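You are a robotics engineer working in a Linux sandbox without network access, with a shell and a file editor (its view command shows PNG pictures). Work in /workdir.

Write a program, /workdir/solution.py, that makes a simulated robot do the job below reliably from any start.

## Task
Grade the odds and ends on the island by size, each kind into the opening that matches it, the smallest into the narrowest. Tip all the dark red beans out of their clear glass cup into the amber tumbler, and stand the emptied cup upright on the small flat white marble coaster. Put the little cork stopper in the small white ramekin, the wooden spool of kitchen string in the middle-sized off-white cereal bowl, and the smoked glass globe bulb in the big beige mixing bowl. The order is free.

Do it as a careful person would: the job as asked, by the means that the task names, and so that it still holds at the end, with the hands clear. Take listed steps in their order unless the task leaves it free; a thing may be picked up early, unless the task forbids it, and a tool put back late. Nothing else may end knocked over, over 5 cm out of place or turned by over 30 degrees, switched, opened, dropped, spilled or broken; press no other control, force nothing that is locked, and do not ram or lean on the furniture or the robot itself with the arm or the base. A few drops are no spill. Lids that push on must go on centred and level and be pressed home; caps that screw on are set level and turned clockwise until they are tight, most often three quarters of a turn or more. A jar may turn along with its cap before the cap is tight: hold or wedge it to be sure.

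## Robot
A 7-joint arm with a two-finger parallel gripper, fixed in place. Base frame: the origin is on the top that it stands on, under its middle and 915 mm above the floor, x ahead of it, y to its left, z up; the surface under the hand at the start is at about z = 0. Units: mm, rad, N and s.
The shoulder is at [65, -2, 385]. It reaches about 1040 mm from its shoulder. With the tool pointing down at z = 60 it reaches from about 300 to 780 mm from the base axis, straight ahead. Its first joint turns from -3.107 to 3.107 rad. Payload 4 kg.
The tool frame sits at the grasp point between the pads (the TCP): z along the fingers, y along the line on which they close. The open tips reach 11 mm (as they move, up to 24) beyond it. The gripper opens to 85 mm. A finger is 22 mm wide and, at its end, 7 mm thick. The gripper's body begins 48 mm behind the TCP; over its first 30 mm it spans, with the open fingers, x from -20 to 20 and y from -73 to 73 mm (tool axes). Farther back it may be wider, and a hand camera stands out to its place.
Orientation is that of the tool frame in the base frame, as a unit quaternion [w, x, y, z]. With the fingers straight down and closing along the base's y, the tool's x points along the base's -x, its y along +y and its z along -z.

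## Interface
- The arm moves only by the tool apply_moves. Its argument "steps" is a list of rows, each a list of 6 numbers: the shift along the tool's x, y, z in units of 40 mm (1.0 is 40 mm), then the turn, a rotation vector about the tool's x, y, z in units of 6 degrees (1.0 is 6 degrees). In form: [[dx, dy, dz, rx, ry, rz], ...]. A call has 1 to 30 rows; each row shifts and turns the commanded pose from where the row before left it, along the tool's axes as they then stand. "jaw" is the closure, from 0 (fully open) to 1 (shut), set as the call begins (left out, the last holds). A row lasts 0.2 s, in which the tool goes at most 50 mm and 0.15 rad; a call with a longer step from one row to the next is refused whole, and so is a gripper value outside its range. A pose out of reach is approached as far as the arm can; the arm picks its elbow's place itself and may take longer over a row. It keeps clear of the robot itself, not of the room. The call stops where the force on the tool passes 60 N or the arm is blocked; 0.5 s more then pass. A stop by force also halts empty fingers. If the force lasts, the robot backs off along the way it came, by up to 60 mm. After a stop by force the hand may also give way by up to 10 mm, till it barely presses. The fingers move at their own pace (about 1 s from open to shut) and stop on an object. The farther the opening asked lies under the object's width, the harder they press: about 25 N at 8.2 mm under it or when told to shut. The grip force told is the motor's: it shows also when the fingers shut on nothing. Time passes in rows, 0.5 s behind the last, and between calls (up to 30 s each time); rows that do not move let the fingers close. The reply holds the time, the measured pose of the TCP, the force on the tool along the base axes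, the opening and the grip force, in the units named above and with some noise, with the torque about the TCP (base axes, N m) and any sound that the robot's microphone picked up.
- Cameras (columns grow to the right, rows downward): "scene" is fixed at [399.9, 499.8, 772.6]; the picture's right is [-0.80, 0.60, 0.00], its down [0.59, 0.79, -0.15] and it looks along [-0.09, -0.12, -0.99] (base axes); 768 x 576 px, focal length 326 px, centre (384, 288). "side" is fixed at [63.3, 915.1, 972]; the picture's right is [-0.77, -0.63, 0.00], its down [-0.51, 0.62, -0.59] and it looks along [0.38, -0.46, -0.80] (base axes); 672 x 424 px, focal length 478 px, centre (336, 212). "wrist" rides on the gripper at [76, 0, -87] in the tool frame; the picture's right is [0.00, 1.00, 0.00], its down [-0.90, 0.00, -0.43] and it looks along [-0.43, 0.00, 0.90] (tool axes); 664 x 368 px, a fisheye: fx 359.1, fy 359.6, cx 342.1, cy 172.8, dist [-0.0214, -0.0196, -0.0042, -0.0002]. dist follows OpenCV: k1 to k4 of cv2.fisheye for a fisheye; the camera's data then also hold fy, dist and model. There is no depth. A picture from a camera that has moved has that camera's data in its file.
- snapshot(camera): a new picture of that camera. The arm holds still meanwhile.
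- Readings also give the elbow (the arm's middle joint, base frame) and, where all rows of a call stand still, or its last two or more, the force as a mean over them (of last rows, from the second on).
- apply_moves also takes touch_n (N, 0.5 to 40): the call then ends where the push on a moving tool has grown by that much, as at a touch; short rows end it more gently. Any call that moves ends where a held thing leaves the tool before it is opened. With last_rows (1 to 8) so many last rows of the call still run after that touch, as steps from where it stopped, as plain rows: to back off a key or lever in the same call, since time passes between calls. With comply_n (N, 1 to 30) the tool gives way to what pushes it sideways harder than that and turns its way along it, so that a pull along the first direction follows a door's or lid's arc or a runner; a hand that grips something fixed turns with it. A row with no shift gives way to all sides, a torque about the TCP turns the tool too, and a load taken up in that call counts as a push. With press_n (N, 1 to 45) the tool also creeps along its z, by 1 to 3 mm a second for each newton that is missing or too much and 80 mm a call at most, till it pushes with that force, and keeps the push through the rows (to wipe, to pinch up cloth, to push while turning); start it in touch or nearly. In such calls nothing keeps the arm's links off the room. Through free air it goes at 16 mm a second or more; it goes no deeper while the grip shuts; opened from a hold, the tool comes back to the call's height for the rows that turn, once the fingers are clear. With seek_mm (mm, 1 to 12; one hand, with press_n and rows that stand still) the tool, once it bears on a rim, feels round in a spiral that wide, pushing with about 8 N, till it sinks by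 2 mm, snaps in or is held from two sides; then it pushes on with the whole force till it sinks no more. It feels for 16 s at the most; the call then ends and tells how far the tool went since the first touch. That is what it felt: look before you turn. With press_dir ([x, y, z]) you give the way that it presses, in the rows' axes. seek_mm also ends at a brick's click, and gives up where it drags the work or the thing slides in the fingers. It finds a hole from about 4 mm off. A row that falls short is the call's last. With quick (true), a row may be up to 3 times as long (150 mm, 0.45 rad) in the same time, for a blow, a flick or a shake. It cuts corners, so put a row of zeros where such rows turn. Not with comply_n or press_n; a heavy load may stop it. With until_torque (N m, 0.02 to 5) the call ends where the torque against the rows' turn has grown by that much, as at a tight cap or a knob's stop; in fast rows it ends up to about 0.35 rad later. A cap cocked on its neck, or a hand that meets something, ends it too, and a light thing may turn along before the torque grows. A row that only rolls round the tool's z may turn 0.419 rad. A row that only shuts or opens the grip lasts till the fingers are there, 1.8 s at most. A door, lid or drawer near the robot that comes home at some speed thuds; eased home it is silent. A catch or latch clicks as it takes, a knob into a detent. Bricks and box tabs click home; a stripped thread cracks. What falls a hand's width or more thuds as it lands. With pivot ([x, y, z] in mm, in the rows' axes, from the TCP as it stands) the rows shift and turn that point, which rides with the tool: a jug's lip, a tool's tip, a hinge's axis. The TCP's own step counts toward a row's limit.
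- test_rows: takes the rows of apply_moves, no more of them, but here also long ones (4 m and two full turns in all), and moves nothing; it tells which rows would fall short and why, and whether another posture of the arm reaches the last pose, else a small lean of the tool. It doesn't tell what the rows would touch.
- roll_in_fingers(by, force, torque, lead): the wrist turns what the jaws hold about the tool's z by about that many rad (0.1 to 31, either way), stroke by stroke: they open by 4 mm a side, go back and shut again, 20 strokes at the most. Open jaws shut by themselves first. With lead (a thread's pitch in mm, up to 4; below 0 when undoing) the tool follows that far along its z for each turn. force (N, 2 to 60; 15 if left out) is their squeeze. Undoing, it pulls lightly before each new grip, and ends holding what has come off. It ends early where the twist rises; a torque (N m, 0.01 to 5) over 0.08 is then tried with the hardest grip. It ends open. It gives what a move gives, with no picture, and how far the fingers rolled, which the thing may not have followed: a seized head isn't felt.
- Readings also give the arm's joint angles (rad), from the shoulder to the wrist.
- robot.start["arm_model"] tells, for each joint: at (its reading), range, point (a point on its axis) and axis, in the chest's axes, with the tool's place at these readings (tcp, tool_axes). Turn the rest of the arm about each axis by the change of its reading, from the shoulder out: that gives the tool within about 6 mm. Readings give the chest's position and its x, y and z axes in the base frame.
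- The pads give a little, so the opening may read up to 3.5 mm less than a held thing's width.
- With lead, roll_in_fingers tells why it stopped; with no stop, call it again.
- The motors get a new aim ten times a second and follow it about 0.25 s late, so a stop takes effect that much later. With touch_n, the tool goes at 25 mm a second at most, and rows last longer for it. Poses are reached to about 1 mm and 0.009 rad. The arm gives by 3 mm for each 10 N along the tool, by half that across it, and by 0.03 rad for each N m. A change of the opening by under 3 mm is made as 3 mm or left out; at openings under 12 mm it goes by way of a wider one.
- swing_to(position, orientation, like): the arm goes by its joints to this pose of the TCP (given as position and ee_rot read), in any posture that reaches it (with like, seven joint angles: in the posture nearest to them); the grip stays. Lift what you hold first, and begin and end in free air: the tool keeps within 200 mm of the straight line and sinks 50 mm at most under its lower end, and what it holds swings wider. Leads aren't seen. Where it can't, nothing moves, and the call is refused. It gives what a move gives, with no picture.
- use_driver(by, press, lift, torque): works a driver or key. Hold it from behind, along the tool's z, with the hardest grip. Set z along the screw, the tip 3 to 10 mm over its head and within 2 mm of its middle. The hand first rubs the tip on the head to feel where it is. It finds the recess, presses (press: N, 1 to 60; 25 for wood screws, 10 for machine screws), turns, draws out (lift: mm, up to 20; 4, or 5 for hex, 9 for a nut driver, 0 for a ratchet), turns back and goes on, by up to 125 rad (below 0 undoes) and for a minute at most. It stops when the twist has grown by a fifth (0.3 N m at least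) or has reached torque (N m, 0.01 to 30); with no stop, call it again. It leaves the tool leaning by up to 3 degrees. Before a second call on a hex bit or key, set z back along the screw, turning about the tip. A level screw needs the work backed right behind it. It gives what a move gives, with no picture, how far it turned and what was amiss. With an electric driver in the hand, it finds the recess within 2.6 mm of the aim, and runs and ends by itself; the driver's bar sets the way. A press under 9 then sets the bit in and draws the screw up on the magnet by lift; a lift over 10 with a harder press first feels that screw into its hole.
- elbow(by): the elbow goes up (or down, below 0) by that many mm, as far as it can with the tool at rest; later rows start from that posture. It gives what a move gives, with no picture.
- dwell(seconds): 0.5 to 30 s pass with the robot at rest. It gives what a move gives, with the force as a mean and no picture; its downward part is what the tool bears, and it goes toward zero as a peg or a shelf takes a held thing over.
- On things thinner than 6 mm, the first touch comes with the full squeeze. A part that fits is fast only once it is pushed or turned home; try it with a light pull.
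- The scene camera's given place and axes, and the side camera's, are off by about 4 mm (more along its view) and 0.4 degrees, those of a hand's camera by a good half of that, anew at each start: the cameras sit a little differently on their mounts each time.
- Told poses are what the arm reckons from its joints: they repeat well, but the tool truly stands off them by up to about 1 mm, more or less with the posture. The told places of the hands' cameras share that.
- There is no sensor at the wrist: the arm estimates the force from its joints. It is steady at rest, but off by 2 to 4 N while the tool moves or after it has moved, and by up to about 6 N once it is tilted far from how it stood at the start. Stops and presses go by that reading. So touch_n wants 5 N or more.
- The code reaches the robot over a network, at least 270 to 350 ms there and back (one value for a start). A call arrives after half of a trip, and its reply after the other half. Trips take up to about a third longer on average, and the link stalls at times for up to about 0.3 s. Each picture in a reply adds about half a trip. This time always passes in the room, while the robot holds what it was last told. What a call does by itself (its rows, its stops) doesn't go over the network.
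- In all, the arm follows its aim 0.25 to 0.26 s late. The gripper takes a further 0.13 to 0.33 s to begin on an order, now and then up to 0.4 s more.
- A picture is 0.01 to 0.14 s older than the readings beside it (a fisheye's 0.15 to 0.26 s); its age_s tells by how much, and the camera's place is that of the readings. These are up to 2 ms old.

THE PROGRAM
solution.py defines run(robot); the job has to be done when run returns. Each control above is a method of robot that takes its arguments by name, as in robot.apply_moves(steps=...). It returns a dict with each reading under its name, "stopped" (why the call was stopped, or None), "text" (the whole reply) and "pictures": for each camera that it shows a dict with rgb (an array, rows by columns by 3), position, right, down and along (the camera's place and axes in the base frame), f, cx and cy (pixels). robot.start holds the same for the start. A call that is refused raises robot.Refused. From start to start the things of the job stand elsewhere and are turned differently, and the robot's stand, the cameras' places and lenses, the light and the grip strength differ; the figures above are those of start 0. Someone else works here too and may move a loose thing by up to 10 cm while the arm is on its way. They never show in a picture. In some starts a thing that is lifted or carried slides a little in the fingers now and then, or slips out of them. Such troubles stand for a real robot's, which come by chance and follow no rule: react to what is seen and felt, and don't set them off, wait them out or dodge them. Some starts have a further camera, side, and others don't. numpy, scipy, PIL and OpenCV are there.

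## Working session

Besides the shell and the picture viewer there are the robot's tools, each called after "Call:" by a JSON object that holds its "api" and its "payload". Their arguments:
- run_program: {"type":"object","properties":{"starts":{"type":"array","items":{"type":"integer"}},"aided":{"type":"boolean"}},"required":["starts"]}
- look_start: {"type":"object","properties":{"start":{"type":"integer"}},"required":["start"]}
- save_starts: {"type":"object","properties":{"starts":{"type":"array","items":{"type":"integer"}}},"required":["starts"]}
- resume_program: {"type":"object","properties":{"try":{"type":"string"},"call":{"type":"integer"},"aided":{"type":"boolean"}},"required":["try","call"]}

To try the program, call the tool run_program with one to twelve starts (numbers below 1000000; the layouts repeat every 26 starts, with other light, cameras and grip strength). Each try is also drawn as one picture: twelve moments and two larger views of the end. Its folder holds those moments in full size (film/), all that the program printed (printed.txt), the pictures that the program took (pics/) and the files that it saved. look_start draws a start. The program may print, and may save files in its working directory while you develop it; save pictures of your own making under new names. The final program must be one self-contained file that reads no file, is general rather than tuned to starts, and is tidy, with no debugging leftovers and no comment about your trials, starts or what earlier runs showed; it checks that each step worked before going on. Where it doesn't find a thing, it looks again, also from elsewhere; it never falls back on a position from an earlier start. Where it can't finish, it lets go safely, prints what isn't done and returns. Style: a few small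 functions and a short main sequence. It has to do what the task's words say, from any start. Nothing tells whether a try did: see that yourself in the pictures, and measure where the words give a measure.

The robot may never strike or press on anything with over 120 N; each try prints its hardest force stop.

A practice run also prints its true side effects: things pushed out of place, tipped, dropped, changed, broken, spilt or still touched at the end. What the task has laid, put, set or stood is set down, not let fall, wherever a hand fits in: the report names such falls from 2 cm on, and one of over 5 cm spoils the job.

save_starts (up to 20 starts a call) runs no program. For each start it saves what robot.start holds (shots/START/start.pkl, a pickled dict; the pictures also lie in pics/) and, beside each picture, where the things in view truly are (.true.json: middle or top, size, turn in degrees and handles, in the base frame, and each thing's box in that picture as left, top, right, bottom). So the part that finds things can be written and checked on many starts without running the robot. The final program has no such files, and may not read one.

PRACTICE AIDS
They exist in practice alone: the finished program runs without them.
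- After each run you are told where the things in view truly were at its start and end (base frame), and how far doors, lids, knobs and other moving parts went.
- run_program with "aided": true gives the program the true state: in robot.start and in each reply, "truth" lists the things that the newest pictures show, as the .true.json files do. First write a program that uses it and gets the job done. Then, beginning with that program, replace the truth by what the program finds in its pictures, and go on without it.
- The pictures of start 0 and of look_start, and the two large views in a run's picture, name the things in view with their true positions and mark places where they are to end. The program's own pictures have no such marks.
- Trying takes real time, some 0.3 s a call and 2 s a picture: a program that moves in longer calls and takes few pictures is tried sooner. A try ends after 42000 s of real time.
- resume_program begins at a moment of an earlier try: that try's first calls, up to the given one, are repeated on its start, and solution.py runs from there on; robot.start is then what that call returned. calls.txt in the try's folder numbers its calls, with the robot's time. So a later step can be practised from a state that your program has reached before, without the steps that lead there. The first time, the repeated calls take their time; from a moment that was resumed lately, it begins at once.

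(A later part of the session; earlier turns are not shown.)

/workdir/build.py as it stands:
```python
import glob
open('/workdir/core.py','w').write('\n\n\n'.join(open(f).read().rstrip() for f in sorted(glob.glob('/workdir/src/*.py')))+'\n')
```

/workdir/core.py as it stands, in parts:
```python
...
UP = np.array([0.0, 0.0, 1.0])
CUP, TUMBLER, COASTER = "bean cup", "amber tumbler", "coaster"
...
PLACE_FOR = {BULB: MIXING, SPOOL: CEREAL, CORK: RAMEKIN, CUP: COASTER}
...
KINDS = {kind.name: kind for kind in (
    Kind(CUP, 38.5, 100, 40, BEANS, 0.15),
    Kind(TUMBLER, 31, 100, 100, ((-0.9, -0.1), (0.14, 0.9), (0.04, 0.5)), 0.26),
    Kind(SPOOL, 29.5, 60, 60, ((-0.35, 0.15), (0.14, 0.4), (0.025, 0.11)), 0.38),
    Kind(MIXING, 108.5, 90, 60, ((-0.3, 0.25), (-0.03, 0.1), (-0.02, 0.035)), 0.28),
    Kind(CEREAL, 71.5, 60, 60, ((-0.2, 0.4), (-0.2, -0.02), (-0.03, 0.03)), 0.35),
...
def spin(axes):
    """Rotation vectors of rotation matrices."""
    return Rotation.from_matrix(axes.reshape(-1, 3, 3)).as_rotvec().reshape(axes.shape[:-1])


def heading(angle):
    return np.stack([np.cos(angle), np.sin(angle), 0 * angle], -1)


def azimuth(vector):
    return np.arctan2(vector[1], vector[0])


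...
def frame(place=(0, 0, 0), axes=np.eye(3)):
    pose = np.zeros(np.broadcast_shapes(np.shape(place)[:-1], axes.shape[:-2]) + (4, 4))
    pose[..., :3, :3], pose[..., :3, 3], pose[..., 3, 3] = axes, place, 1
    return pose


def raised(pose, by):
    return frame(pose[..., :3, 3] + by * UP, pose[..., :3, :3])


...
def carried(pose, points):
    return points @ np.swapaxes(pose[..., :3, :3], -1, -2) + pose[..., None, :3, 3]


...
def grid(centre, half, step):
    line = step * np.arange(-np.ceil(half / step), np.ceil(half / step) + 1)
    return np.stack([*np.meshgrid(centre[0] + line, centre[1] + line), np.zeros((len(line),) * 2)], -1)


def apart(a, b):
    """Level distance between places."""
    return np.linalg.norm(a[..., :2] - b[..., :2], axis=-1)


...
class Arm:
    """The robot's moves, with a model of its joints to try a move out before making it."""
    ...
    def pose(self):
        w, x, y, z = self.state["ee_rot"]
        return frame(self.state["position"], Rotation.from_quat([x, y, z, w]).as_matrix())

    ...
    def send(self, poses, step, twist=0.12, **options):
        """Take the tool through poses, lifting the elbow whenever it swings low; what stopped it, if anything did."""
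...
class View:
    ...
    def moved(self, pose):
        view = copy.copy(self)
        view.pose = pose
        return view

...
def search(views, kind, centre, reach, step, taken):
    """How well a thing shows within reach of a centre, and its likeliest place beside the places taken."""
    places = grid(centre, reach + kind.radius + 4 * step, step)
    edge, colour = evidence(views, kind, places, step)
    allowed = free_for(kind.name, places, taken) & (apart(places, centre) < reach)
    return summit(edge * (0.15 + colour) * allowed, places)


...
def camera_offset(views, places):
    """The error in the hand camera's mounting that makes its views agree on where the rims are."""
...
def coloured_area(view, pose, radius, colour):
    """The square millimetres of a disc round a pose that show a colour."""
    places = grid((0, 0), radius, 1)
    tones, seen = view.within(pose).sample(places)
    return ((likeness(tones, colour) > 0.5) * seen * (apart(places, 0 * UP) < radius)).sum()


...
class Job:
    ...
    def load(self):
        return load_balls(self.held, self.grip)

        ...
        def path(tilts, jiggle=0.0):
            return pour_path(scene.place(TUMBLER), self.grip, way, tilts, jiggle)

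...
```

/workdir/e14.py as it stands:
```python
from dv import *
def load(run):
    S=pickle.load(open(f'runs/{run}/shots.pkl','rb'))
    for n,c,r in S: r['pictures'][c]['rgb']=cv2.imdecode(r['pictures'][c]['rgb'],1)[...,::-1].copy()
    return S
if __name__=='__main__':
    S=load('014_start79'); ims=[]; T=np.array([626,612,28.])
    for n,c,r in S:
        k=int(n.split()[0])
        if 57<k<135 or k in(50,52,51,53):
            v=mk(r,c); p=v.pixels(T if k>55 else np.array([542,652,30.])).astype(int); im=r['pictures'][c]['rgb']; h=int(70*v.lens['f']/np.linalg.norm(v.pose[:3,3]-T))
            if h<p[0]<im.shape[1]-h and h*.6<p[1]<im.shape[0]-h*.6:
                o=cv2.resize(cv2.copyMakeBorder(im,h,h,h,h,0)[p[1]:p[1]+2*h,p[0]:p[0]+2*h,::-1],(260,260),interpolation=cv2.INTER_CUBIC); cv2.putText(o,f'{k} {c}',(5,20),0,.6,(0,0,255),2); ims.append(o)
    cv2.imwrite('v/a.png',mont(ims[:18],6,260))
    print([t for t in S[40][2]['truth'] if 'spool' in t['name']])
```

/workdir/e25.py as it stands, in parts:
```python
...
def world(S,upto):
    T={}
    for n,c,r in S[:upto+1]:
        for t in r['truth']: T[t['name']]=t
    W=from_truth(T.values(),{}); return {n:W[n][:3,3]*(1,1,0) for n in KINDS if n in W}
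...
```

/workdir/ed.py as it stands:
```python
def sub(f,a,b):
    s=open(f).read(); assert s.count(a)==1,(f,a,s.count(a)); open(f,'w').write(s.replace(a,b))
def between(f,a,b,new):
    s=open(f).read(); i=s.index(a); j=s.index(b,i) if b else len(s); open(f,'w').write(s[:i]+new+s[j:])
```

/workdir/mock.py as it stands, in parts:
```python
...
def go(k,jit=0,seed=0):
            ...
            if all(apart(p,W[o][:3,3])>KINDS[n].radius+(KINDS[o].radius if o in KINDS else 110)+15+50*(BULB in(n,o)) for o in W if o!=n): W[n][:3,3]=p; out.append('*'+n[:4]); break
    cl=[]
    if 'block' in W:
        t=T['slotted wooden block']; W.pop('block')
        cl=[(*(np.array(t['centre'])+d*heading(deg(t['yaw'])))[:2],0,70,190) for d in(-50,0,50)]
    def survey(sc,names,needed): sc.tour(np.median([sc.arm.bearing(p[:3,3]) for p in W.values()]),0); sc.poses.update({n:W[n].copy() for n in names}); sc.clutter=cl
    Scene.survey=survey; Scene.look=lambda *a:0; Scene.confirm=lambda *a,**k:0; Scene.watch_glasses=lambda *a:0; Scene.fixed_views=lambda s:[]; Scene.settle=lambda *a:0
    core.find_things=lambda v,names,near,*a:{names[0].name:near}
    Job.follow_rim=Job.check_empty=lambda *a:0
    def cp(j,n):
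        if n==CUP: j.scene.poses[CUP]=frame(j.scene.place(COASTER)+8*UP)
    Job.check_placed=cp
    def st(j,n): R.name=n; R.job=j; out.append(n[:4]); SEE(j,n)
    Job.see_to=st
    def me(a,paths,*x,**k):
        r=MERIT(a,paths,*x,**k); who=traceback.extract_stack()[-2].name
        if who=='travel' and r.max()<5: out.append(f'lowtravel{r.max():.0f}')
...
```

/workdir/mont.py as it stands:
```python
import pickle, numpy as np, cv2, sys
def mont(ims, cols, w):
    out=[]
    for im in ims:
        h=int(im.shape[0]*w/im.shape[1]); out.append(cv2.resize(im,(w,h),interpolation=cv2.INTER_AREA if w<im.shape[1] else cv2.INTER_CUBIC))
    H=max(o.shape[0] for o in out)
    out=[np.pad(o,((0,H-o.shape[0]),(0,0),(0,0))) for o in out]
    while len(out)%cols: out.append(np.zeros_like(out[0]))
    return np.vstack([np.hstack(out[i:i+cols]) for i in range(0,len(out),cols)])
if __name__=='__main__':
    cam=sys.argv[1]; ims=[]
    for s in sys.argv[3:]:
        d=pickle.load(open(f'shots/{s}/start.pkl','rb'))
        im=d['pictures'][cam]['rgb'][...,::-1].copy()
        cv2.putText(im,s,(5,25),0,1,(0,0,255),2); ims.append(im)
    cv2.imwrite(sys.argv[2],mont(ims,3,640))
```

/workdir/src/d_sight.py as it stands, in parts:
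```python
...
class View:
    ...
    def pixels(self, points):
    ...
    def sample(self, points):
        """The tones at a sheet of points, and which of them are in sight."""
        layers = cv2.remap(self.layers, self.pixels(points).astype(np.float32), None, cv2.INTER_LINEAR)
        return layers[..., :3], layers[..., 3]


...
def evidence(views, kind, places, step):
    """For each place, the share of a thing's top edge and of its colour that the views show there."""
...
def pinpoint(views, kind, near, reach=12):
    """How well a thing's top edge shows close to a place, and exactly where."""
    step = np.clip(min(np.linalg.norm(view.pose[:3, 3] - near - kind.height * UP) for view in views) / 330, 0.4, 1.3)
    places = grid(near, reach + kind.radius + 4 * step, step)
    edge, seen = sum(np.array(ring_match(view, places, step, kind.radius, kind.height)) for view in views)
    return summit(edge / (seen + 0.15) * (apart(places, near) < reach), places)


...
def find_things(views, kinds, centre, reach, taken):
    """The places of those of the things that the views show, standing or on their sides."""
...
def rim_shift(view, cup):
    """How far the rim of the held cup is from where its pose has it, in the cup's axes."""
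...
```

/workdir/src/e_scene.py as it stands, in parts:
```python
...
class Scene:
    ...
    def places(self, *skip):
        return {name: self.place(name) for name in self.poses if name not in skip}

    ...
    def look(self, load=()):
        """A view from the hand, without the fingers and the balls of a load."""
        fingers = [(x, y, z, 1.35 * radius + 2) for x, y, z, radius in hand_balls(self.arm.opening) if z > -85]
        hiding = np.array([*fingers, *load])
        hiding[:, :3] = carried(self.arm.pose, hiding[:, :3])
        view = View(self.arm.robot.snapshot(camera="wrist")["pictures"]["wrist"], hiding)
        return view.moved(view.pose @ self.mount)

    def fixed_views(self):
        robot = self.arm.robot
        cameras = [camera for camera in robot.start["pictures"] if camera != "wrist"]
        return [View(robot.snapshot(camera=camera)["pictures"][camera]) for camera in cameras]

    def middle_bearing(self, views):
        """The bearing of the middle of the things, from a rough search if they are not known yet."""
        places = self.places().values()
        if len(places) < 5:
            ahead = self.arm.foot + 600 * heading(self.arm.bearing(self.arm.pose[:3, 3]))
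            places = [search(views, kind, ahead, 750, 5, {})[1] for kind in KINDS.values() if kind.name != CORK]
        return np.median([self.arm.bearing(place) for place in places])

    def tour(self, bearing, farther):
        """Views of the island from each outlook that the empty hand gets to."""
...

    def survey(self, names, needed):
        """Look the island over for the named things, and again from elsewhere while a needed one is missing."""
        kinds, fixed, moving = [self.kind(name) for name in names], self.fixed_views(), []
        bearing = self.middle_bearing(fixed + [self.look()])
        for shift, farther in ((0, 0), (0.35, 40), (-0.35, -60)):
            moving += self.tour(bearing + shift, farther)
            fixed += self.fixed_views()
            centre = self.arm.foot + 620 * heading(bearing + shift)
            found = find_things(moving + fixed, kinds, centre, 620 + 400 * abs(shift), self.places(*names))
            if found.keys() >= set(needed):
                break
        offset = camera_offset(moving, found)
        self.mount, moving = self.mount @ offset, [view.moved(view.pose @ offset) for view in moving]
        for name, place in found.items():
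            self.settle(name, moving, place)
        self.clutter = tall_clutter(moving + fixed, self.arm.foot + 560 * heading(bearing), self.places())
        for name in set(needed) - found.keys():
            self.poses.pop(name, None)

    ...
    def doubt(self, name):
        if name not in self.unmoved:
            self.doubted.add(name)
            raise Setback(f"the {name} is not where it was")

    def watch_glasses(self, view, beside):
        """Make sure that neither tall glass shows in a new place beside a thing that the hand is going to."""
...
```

View /workdir/v/a.png

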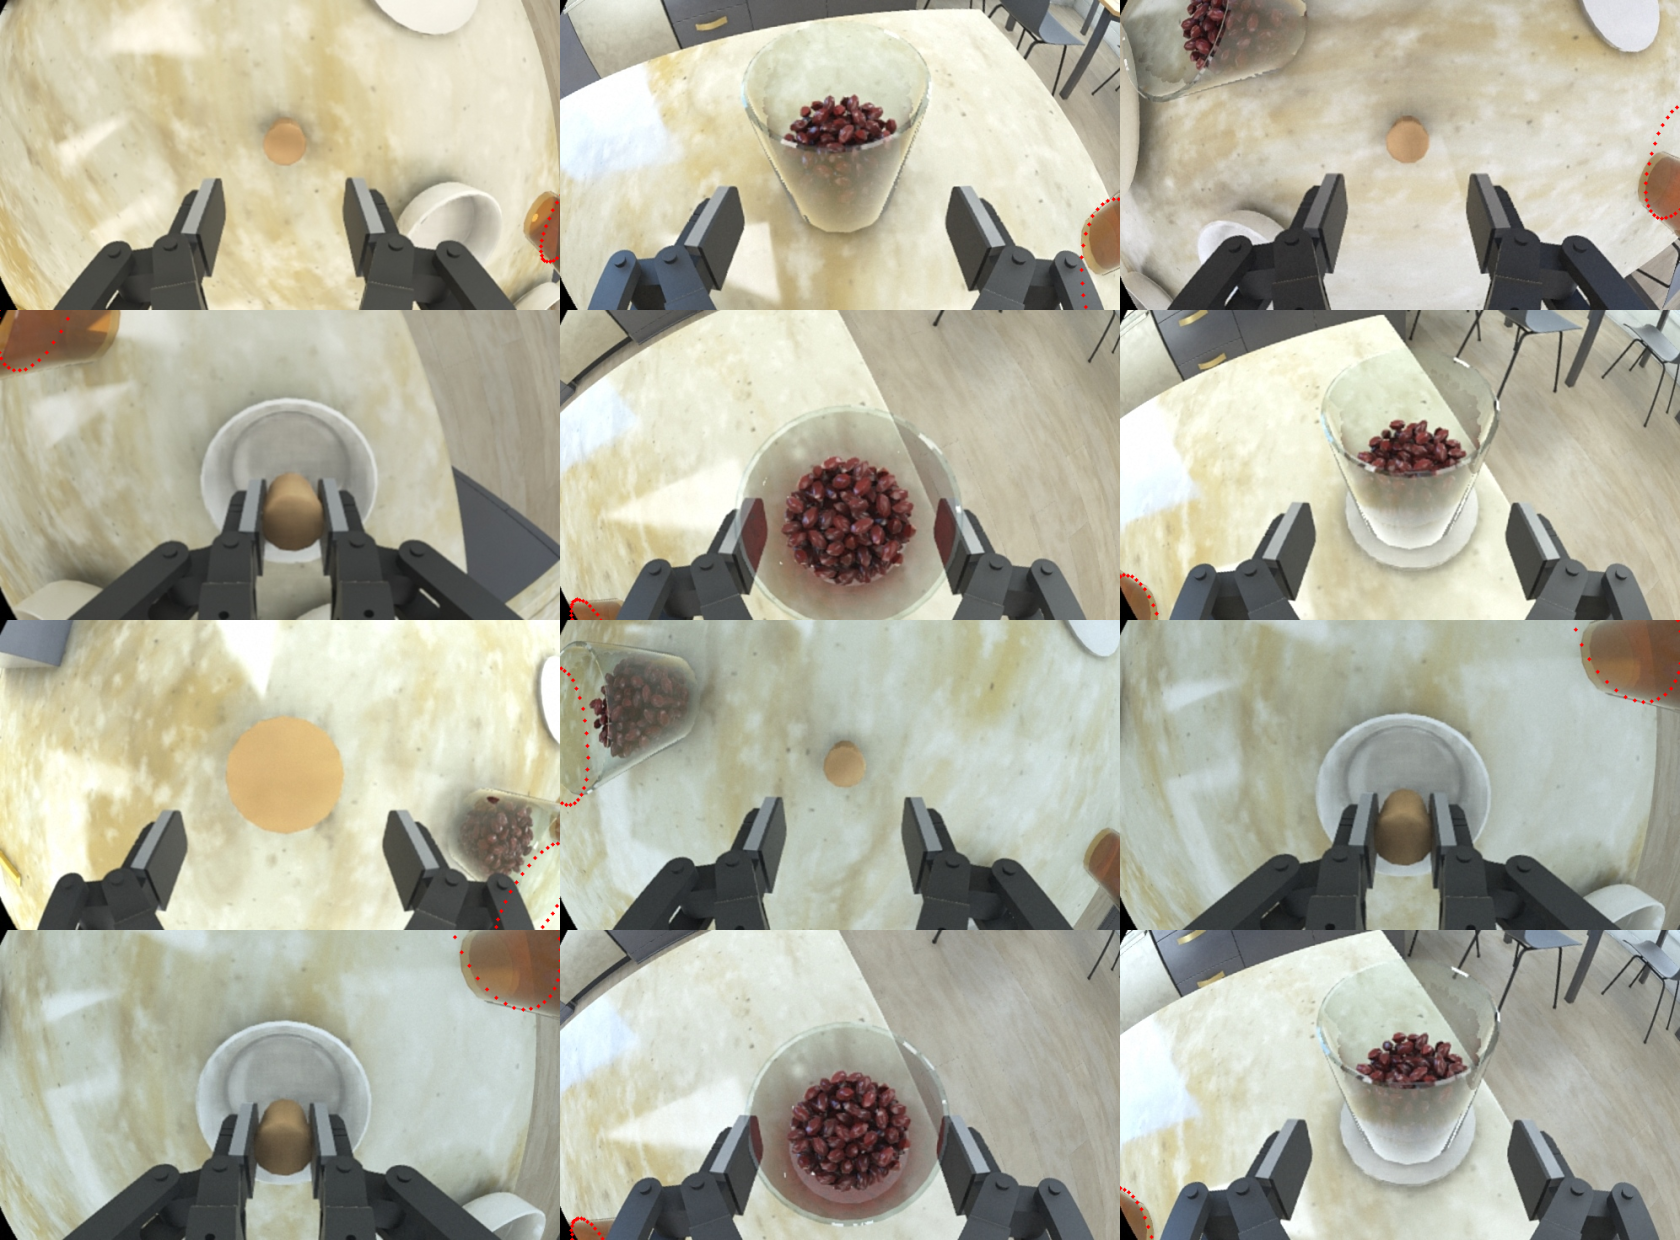

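```bash
cd /workdir && grep -n "MOST_SLIDE\|range(-42" core.py; cat > e33.py <<'E'
from e25 import *
rng=np.random.default_rng(0); F=[];T=[]
for d in sorted(glob.glob('runs/02[0789]_*')+glob.glob('runs/030_*')):
    if d.endswith('128'): continue
    S=load(d[5:]); tour=[mk(r,c) for n,c,r in S if 'tour' in n][:10]; off=camera_offset(tour,world(S,14)); out=[]
    L={l.split()[1]:' '.join(l.split()[2:-1]) for l in open(d+'/log.txt') if l.startswith(' ok')}
    pk=min([int(l.split()[1]) for l in open(d+'/log.txt') if l.startswith('picked') and 'bean' in l]+[1e9])
    for i,(n,c,r) in enumerate(S):
        k=L.get(n.split()[0])
        if k not in KINDS or c!='wrist' or 'aim' in n or L.get(str(int(n.split()[0])-2))!=k: continue
        P=world(S,i); v=mk(r,c); v=v.moved(v.pose@off)
        for name in {CUP,TUMBLER}-{k}:
            if name==CUP and int(n.split()[0])>pk or apart(P[name],P[k])>280: continue
            s,p=search([v],KINDS[name],P[name],110,3,{o:P[o] for o in P if o!=name and not('put' in n and PLACE_FOR.get(o)==k)})
            foot=int(coloured_area(v,frame(p+20*UP),20,KINDS[name].colour))
            row=(name[:3],round(s,2),round(apart(p,P[name])),round(apart(P[name],P[k])),foot)
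            if apart(P[name],P[k])<150: T.append(row)
            elif s>.7*KINDS[name].least and apart(p,P[name])>20: F.append(row)
print('near',*T,sep=' '); print('false',*F)
E
python e33.py
```

```text
70:MOST_SLIDE = 18  # mm that the cup may have slid in the fingers when it is tipped
624:    for slide in range(-42, 7, 2):
997:        if self.slid > MOST_SLIDE:
1174:        if self.slid > MOST_SLIDE:
near ('amb', 0.24, 4, 103, 582) ('amb', 0.55, 3, 101, 1042) ('amb', 0.05, 72, 117, 0) ('bea', 0.2, 2, 143, 998) ('amb', 0.11, 71, 146, 0) ('bea', 0.07, 37, 103, 36) ('amb', 0.07, 34, 116, 2) ('amb', 0.53, 6, 115, 743) ('bea', 0.12, 6, 148, 23) ('amb', 0.58, 2, 143, 571) ('amb', 0.23, 2, 110, 709) ('bea', 0.23, 18, 145, 968) ('bea', 0.24, 3, 125, 775) ('bea', 0.11, 3, 129, 54) ('amb', 0.53, 4, 108, 466) ('amb', 0.57, 4, 141, 0) ('amb', 0.69, 1, 135, 1224) ('amb', 0.06, 77, 126, 0) ('amb', 0.51, 2, 88, 704) ('bea', 0.04, 92, 1, 0) ('bea', 0.2, 18, 145, 983) ('bea', 0.24, 4, 125, 796) ('amb', 0.53, 5, 135, 1245) ('amb', 0.49, 1, 103, 444) ('amb', 0.1, 5, 117, 238) ('amb', 0.05, 89, 88, 0) ('amb', 0.54, 3, 120, 626) ('bea', 0.21, 5, 125, 731) ('amb', 0.58, 2, 135, 1245) ('amb', 0.05, 77, 126, 0) ('bea', 0.22, 23, 145, 1159) ('bea', 0.26, 16, 145, 953) ('bea', 0.19, 3, 125, 719) ('bea', 0.18, 2, 125, 753) ('amb', 0.59, 3, 89, 600) ('amb', 0.43, 2, 146, 0) ('amb', 0.11, 4, 117, 276) ('amb', 0.68, 5, 135, 1205) ('amb', 0.58, 3, 132, 46) ('amb', 0.05, 88, 126, 0)
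false ('amb', 0.18, 109, 279, 0) ('amb', 0.25, 98, 224, 0) ('amb', 0.19, 108, 241, 0) ('amb', 0.34, 39, 171, 324) ('amb', 0.22, 51, 273, 0) ('amb', 0.24, 107, 270, 0) ('bea', 0.23, 22, 177, 211) ('amb', 0.31, 65, 170, 0) ('amb', 0.31, 65, 170, 0) ('amb', 0.23, 58, 273, 0) ('amb', 0.2, 108, 272, 0)
```

```bash
cd /workdir && cat > e34.py <<'E'
from e25 import *
for d in sorted(glob.glob('runs/02[789]_*')+glob.glob('runs/030_*')):
    if d.endswith('128'): continue
    S=load(d[5:]); tour=[mk(r,c) for n,c,r in S if 'tour' in n][:10]; off=camera_offset(tour,world(S,14)); out=[]
    M={n:r for n,k,r in pickle.load(open(d+'/moves.pkl','rb'))}; picks=[]
    def pose(a): w,x,y,z=a['ee_rot']; return frame(a['position'],Rotation.from_quat([x,y,z,w]).as_matrix())
    def cup(r): return np.array([t for t in r['truth'] if t['name']=='bean cup'][0]['centre'])
    for l in open(d+'/log.txt'):
        w=l.split()
        if l.startswith(' jaws') and w[2]=='0': o=int(w[1])
        if l.startswith('picked') and 'bean' in l: picks.append((o,np.linalg.inv(frame(cup(M[o])-50*UP))@pose(M[o])))
    for i,(n,c,r) in enumerate(S):
        k=int(n.split()[0]); g=[g for o,g in picks if o<k]
        if not g or c!='wrist' or not('aim' in n or 'put' in n): continue
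        v=mk(r,c); v=v.moved(v.pose@off); C=pose(r['arm'])@np.linalg.inv(g[-1]); sh=rim_shift(v,C); tr=carried(np.linalg.inv(C),cup(r)[None])[0]-50*UP
        if np.linalg.norm(sh-tr)>5 or abs(tr[2])>10: out.append(f"{k}{n.split()[1][:3]} {sh.round().astype(int).tolist()} true {tr.round().astype(int).tolist()}")
    print(d[5:],*out,sep=' | ')
E
python e34.py
```

```text
027_start104
027_start116
027_start119
027_start122
027_start124
028_start125
028_start142
028_start150
028_start154
029_start151
029_start168
029_start173
029_start176 | 96tak [-3, 0, -30] true [-1, -1, -33] | 99tak [0, 0, 0] true [0, -1, -33] | 112put [-1, 0, -30] true [-1, -2, -34] | 114put [-2, -1, -26] true [0, -1, -33]
030_start165 | 110tak [2, 5, -38] true [4, 6, -35] | 113tak [1, 3, -34] true [5, 6, -35] | 195tak [0, 0, 0] true [1, 2, -9] | 198tak [0, 0, 0] true [1, 2, -9] | 211put [-1, -1, -2] true [3, 3, -5] | 213put [-1, 0, -2] true [3, 5, -5]
030_start168
030_start170 | 141tak [0, -4, -1] true [4, -2, 1] | 144tak [0, -5, -1] true [5, -4, 2]
030_start178
030_start180 | 126put [4, 2, -16] true [3, 3, -14] | 139put [4, 2, -16] true [4, 3, -14] | 141put [4, 2, -16] true [4, 3, -13] | 156tak [-2, -3, -28] true [-2, -1, -33] | 159tak [0, -2, -30] true [-1, -1, -32] | 172put [1, -1, -30] true [0, 0, -33] | 174put [-1, -2, -28] true [1, 0, -32]
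030_start202
```

```bash
cd /workdir && python - <<'E'
from ed import *
between('src/e_scene.py','    def watch_glasses',None,'''    def watch_glasses(self, view, beside):
        """Make sure that neither tall glass shows in a new place beside a thing that the hand is going to."""
        for name in ({TUMBLER} if self.poured else {CUP, TUMBLER}) & self.poses.keys() - {beside}:
            kind = KINDS[name]
            score, place = search([view], kind, self.place(name), 110, 3, self.places(name))
            shows = score > 0.7 * kind.least and coloured_area(view, frame(place + 20 * UP), 20, kind.colour) > 150
            if shows and apart(place, self.place(name)) > 25 and apart(place, self.place(beside)) < 170:
                self.doubt(name)
''')
E
python build.py; grep -n "area\|still beans\|coaster" runs/030_start165/log.txt runs/030_start180/log.txt | cut -c1-120; python sv.py 3 560 '030_165:^(17[0-9]|18[89]|190|21[0-9]) put' '030_180:^126 ' '030_170:^(133|159) ' '030_170:run'
```

```text
runs/030_start165/log.txt:11: area 52 4227
runs/030_start165/log.txt:21: area 68 2997
runs/030_start165/log.txt:36: area 99 463
runs/030_start165/log.txt:58:bean cup: the coaster is not where it was
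runs/030_start165/log.txt:60: round 183 coaster 1
runs/030_start165/log.txt:61: ok 187 coaster 1
runs/030_start165/log.txt:62: ok 189 coaster 1
runs/030_start165/log.txt:64: area 189 3074
runs/030_start165/log.txt:65:bean cup: there are still beans in the cup
runs/030_start165/log.txt:73: ok 211 coaster 2
runs/030_start165/log.txt:74: ok 213 coaster 1
runs/030_start165/log.txt:76: area 213 0
runs/030_start180/log.txt:10: area 50 3430
runs/030_start180/log.txt:20: area 66 2969
runs/030_start180/log.txt:36: area 116 506
runs/030_start180/log.txt:42:bean cup: the coaster is not where it was
runs/030_start180/log.txt:44: round 136 coaster 1
runs/030_start180/log.txt:45: ok 139 coaster 1
runs/030_start180/log.txt:46: ok 141 coaster 0
runs/030_start180/log.txt:60: ok 172 coaster 0
runs/030_start180/log.txt:61: ok 174 coaster 0
runs/030_start180/log.txt:63: area 174 0
10
```

View /workdir/v/a.png

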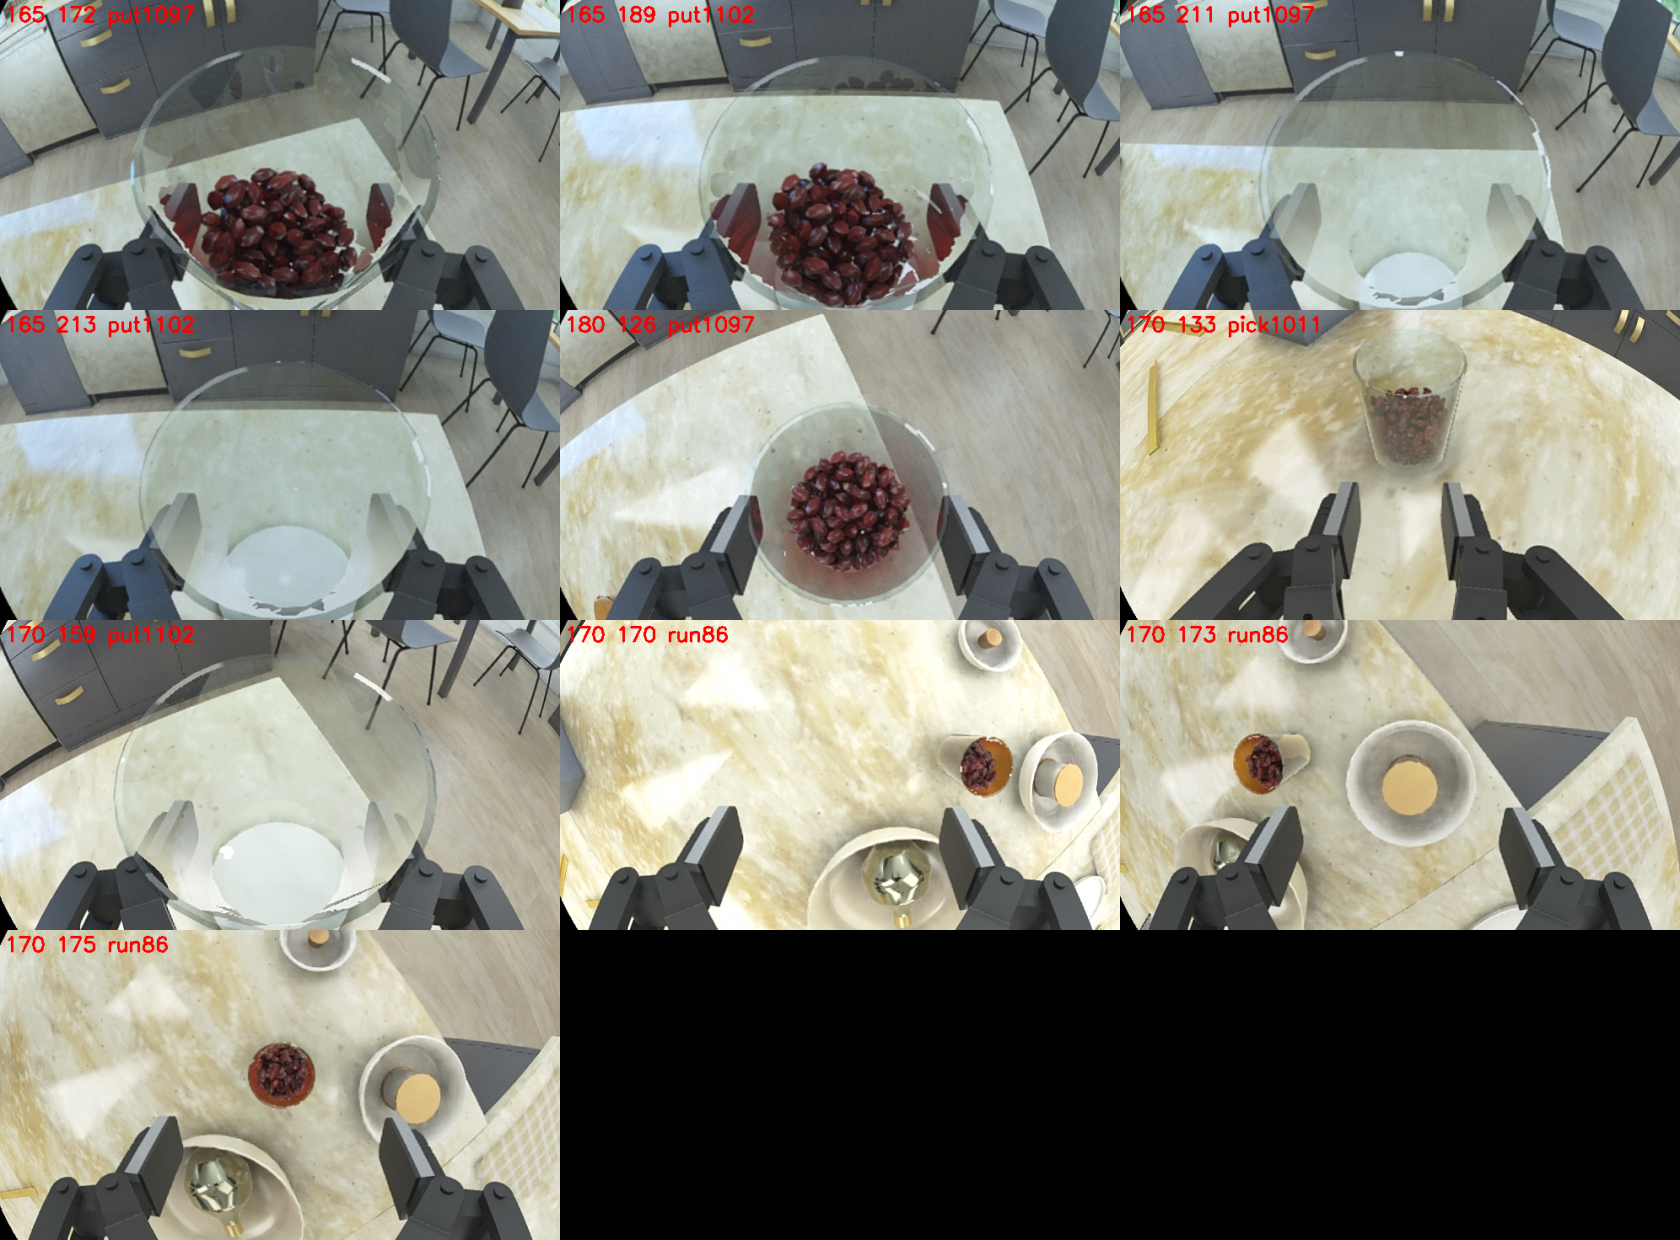

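```bash
cd /workdir && cat > e35.py <<'E'
from e25 import *
import collections,sys
R=collections.defaultdict(list)
for d in sorted(sum((glob.glob(f'runs/{a}_*') for a in sys.argv[1:]),[])):
    S=load(d[5:]); idx=[i for i,(n,c,r) in enumerate(S) if 'tour' in n][:10]
    V=[mk(S[i][2],'wrist') for i in idx]; F=[mk(r,c) for n,c,r in S[:idx[-1]+3] if c!='wrist']; P=world(S,idx[-1]); tk={}
    if len(P)<9: continue
    cen=620*heading(np.median([azimuth(p) for p in P.values()]))
    for k in KINDS.values():
        s,p=search(V+F,k,P[k.name],15,3,{}); s2,p2=search(V+F,k,cen,620,3,tk|{CORK if k.name!=CORK else CORK:P[k.name]} if k.name not in HOLLOW else tk|{COASTER:P[k.name]}); tk[k.name]=P[k.name]
        R[k.name].append((round(s,2),round(s2,2),d[14:]))
for k,x in R.items(): print(k,KINDS[k].least,'true',[(a,c) for a,b,c in sorted(x)[:4]],'false',[(b,c) for a,b,c in sorted(x,key=lambda r:-r[1])[:3]],'margin',min(round(a-b,2) for a,b,c in x))
E
timeout 570 python e35.py 027 028 029 030
```

```text
bean cup 0.15 true [(0.28, '170'), (0.3, '154'), (0.32, '176'), (0.33, '122')] false [(0.18, '173'), (0.16, '168'), (0.16, '168')] margin 0.15
amber tumbler 0.26 true [(0.47, '170'), (0.64, '125'), (0.64, '151'), (0.64, '165')] false [(0.11, '170'), (0.11, '180'), (0.09, '119')] margin 0.36
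spool 0.38 true [(0.58, '170'), (0.65, '165'), (0.7, '151'), (0.7, '154')] false [(0.22, '170'), (0.17, '154'), (0.16, '150')] margin 0.36
mixing bowl 0.28 true [(0.45, '154'), (0.49, '176'), (0.5, '128'), (0.52, '122')] false [(0.15, '142'), (0.14, '116'), (0.14, '178')] margin 0.34
cereal bowl 0.35 true [(0.54, '154'), (0.55, '128'), (0.55, '170'), (0.59, '116')] false [(0.27, '142'), (0.27, '151'), (0.27, '170')] margin 0.28
ramekin 0.38 true [(0.64, '154'), (0.65, '128'), (0.66, '165'), (0.66, '170')] false [(0.4, '180'), (0.36, '170'), (0.35, '178')] margin 0.3
coaster 0.38 true [(0.57, '176'), (0.61, '170'), (0.73, '154'), (0.73, '165')] false [(0.3, '170'), (0.28, '151'), (0.28, '168')] margin 0.31
bulb 0.14 true [(0.26, '170'), (0.29, '119'), (0.3, '165'), (0.32, '116')] false [(0.09, '173'), (0.09, '170'), (0.08, '119')] margin 0.17
cork 0.3 true [(0.22, '170'), (0.4, '165'), (0.44, '151'), (0.47, '154')] false [(0.2, '119'), (0.2, '170'), (0.19, '142')] margin 0.02
```

```bash
cd /workdir && cat > e36.py <<'E'
from e25 import *
from mont import mont
S=load('030_start170'); idx=[i for i,(n,c,r) in enumerate(S) if 'tour' in n][:10]; P=world(S,idx[-1]); ims=[]; k=KINDS[CORK]
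V=[mk(S[i][2],'wrist') for i in idx]; off=camera_offset(V,P); print(off[:3,3],np.degrees(spin(off[:3,:3])))
for i in idx+[idx[-1]+1]:
    n,c,r=S[i]; v=mk(r,c); p=v.pixels(P[CORK]+34*UP).astype(int); im=r['pictures'][c]['rgb']; h=45
    pl=grid(P[CORK],30,3); e,co=evidence([v],k,pl,3); s,q=pinpoint([v],k,P[CORK],12)
    print(n,p,round(e.max(),2),round(co.max(),2),round(s,2),(q-P[CORK])[:2],(v.sample((P[CORK]+34*UP)[None,None])[0][0,0]*100).round())
    if 0<p[0]<im.shape[1] and 0<p[1]<im.shape[0]: ims.append(cv2.resize(cv2.copyMakeBorder(im,h,h,h,h,0)[p[1]:p[1]+2*h,p[0]:p[0]+2*h,::-1],(200,200),interpolation=cv2.INTER_CUBIC))
print(search(V,k,P[CORK],15,3,{})[0],search([v.moved(v.pose@off) for v in V],k,P[CORK],15,3,{})[0])
cv2.imwrite('v/a.png',np.hstack(ims))
E
python e36.py
```

```text
[ 4.6  1.9 -0.3] [-0.2  0.4 -0.6]
6 tour740 [155 189] 0.57 0.87 0.67 [11.6 -2.2] [-39.  22.   6.]
8 tour740 [284 139] 0.69 0.87 0.72 [8.8 2.2] [-15.  17.   8.]
10 tour740 [442 146] 0.62 0.87 0.73 [4.6 5.2] [-19.  20.   9.]
12 tour740 [549 208] 0.66 0.87 0.74 [-0.3  9.4] [-27.  14.   9.]
14 tour740 [200 287] 0.0 0.0 0.0 [-28.1 -28.1] [-87.  -7.  -2.]
16 tour740 [524 409] 0.0 0.0 0.0 [-28.1 -28.1] [0. 0. 0.]
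18 tour740 [426 394] 0.0 0.0 0.0 [-28.1 -28.1] [0. 0. 0.]
20 tour740 [299 390] 0.03 0.0 0.0 [10.4  3.9] [0. 0. 0.]
22 tour740 [190 402] 0.0 0.0 0.0 [-28.1 -28.1] [0. 0. 0.]
24 tour740 [483 256] 0.0 0.0 0.0 [-28.1 -28.1] [-29.  -8.   1.]
25 survey750 [438 341] 0.46 0.73 0.61 [-6.6 -2.7] [-24.  21.  10.]
0.2802417242421698 0.6317736724419768
```

View /workdir/v/a.png

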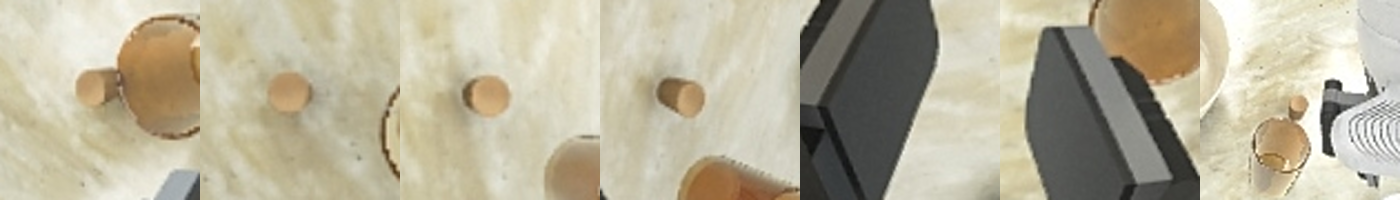

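```bash
cd /workdir && python - <<'E'
from ed import *
between('src/e_scene.py','    def survey(','        for name, place in found.items():','''    def calibrated(self, views, places):
        """Work out how the hand camera sits on its mount, and correct its views by that."""
        offset = camera_offset(views, places)
        self.mount = self.mount @ offset
        return [view.moved(view.pose @ offset) for view in views]

    def survey(self, names, needed):
        """Look the island over for the named things, and again from elsewhere while a needed one is missing."""
        kinds, fixed, moving = [self.kind(name) for name in names], self.fixed_views(), []
        bearing = self.middle_bearing(fixed + [self.look()])
        for shift, farther in ((0, 0), (0.35, 40), (-0.35, -60)):
            moving += self.tour(bearing + shift, farther)
            fixed += self.fixed_views()
            where = self.arm.foot + 620 * heading(bearing + shift), 620 + 400 * abs(shift), self.places(*names)
            moving = self.calibrated(moving, find_things(moving + fixed, kinds, *where))
            found = find_things(moving + fixed, kinds, *where)
            if found.keys() >= needed:
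                break
''')
sub('src/e_scene.py',"for name in set(needed) - found.keys():","for name in needed - found.keys():")
E
python build.py; sed -i 's/Job.follow_rim=Job.check_empty=/Job.follow_rim=Job.check_empty=/' mock.py; python mock.py "[9,24]"; cat devsol.py; cp devsol.py solution.py
```

```text
9 bulb p17@78 13 13 | spoo p16@90 5 5 | cork p20@80 8 8 | bean p21@30 15 15 | 15 15 | z352 j3 0.94 slack 0.39 sw1 el0 st0.0 rows816 6s
24 bulb p14@75 14 14 | spoo p22@90 5 5 | cork p18@80 8 8 | bean p8@50 22 22 | p22@30 15 15 | 22 22 | z402 j3 0.76 slack 0.37 sw1 el0 st1.3 rows890 7s
import sys
sys.path.insert(0,'/workdir')
from dev import run
```

```bash
cd /workdir && cat > solution.py <<'E'
import sys
sys.path.insert(0,'/workdir')
import dev,core
def hook(spy):
    if any(abs(core.np.subtract(spy.T[core.CUP]['centre'][:2],c)).max()<3 for c in((564,460),(674,637))):
        print('FORCED'); f=core.Arm.jaws; done=[]
        def j(a,o):
            if o==0 and not done and spy.job.left==[core.CUP] and not spy.job.held: done.append(1); a.send(core.raised(a.pose,33),10)
            f(a,o)
        core.Arm.jaws=j
def run(robot): dev.run(robot,hook)
E
```

```text
(no output)
```

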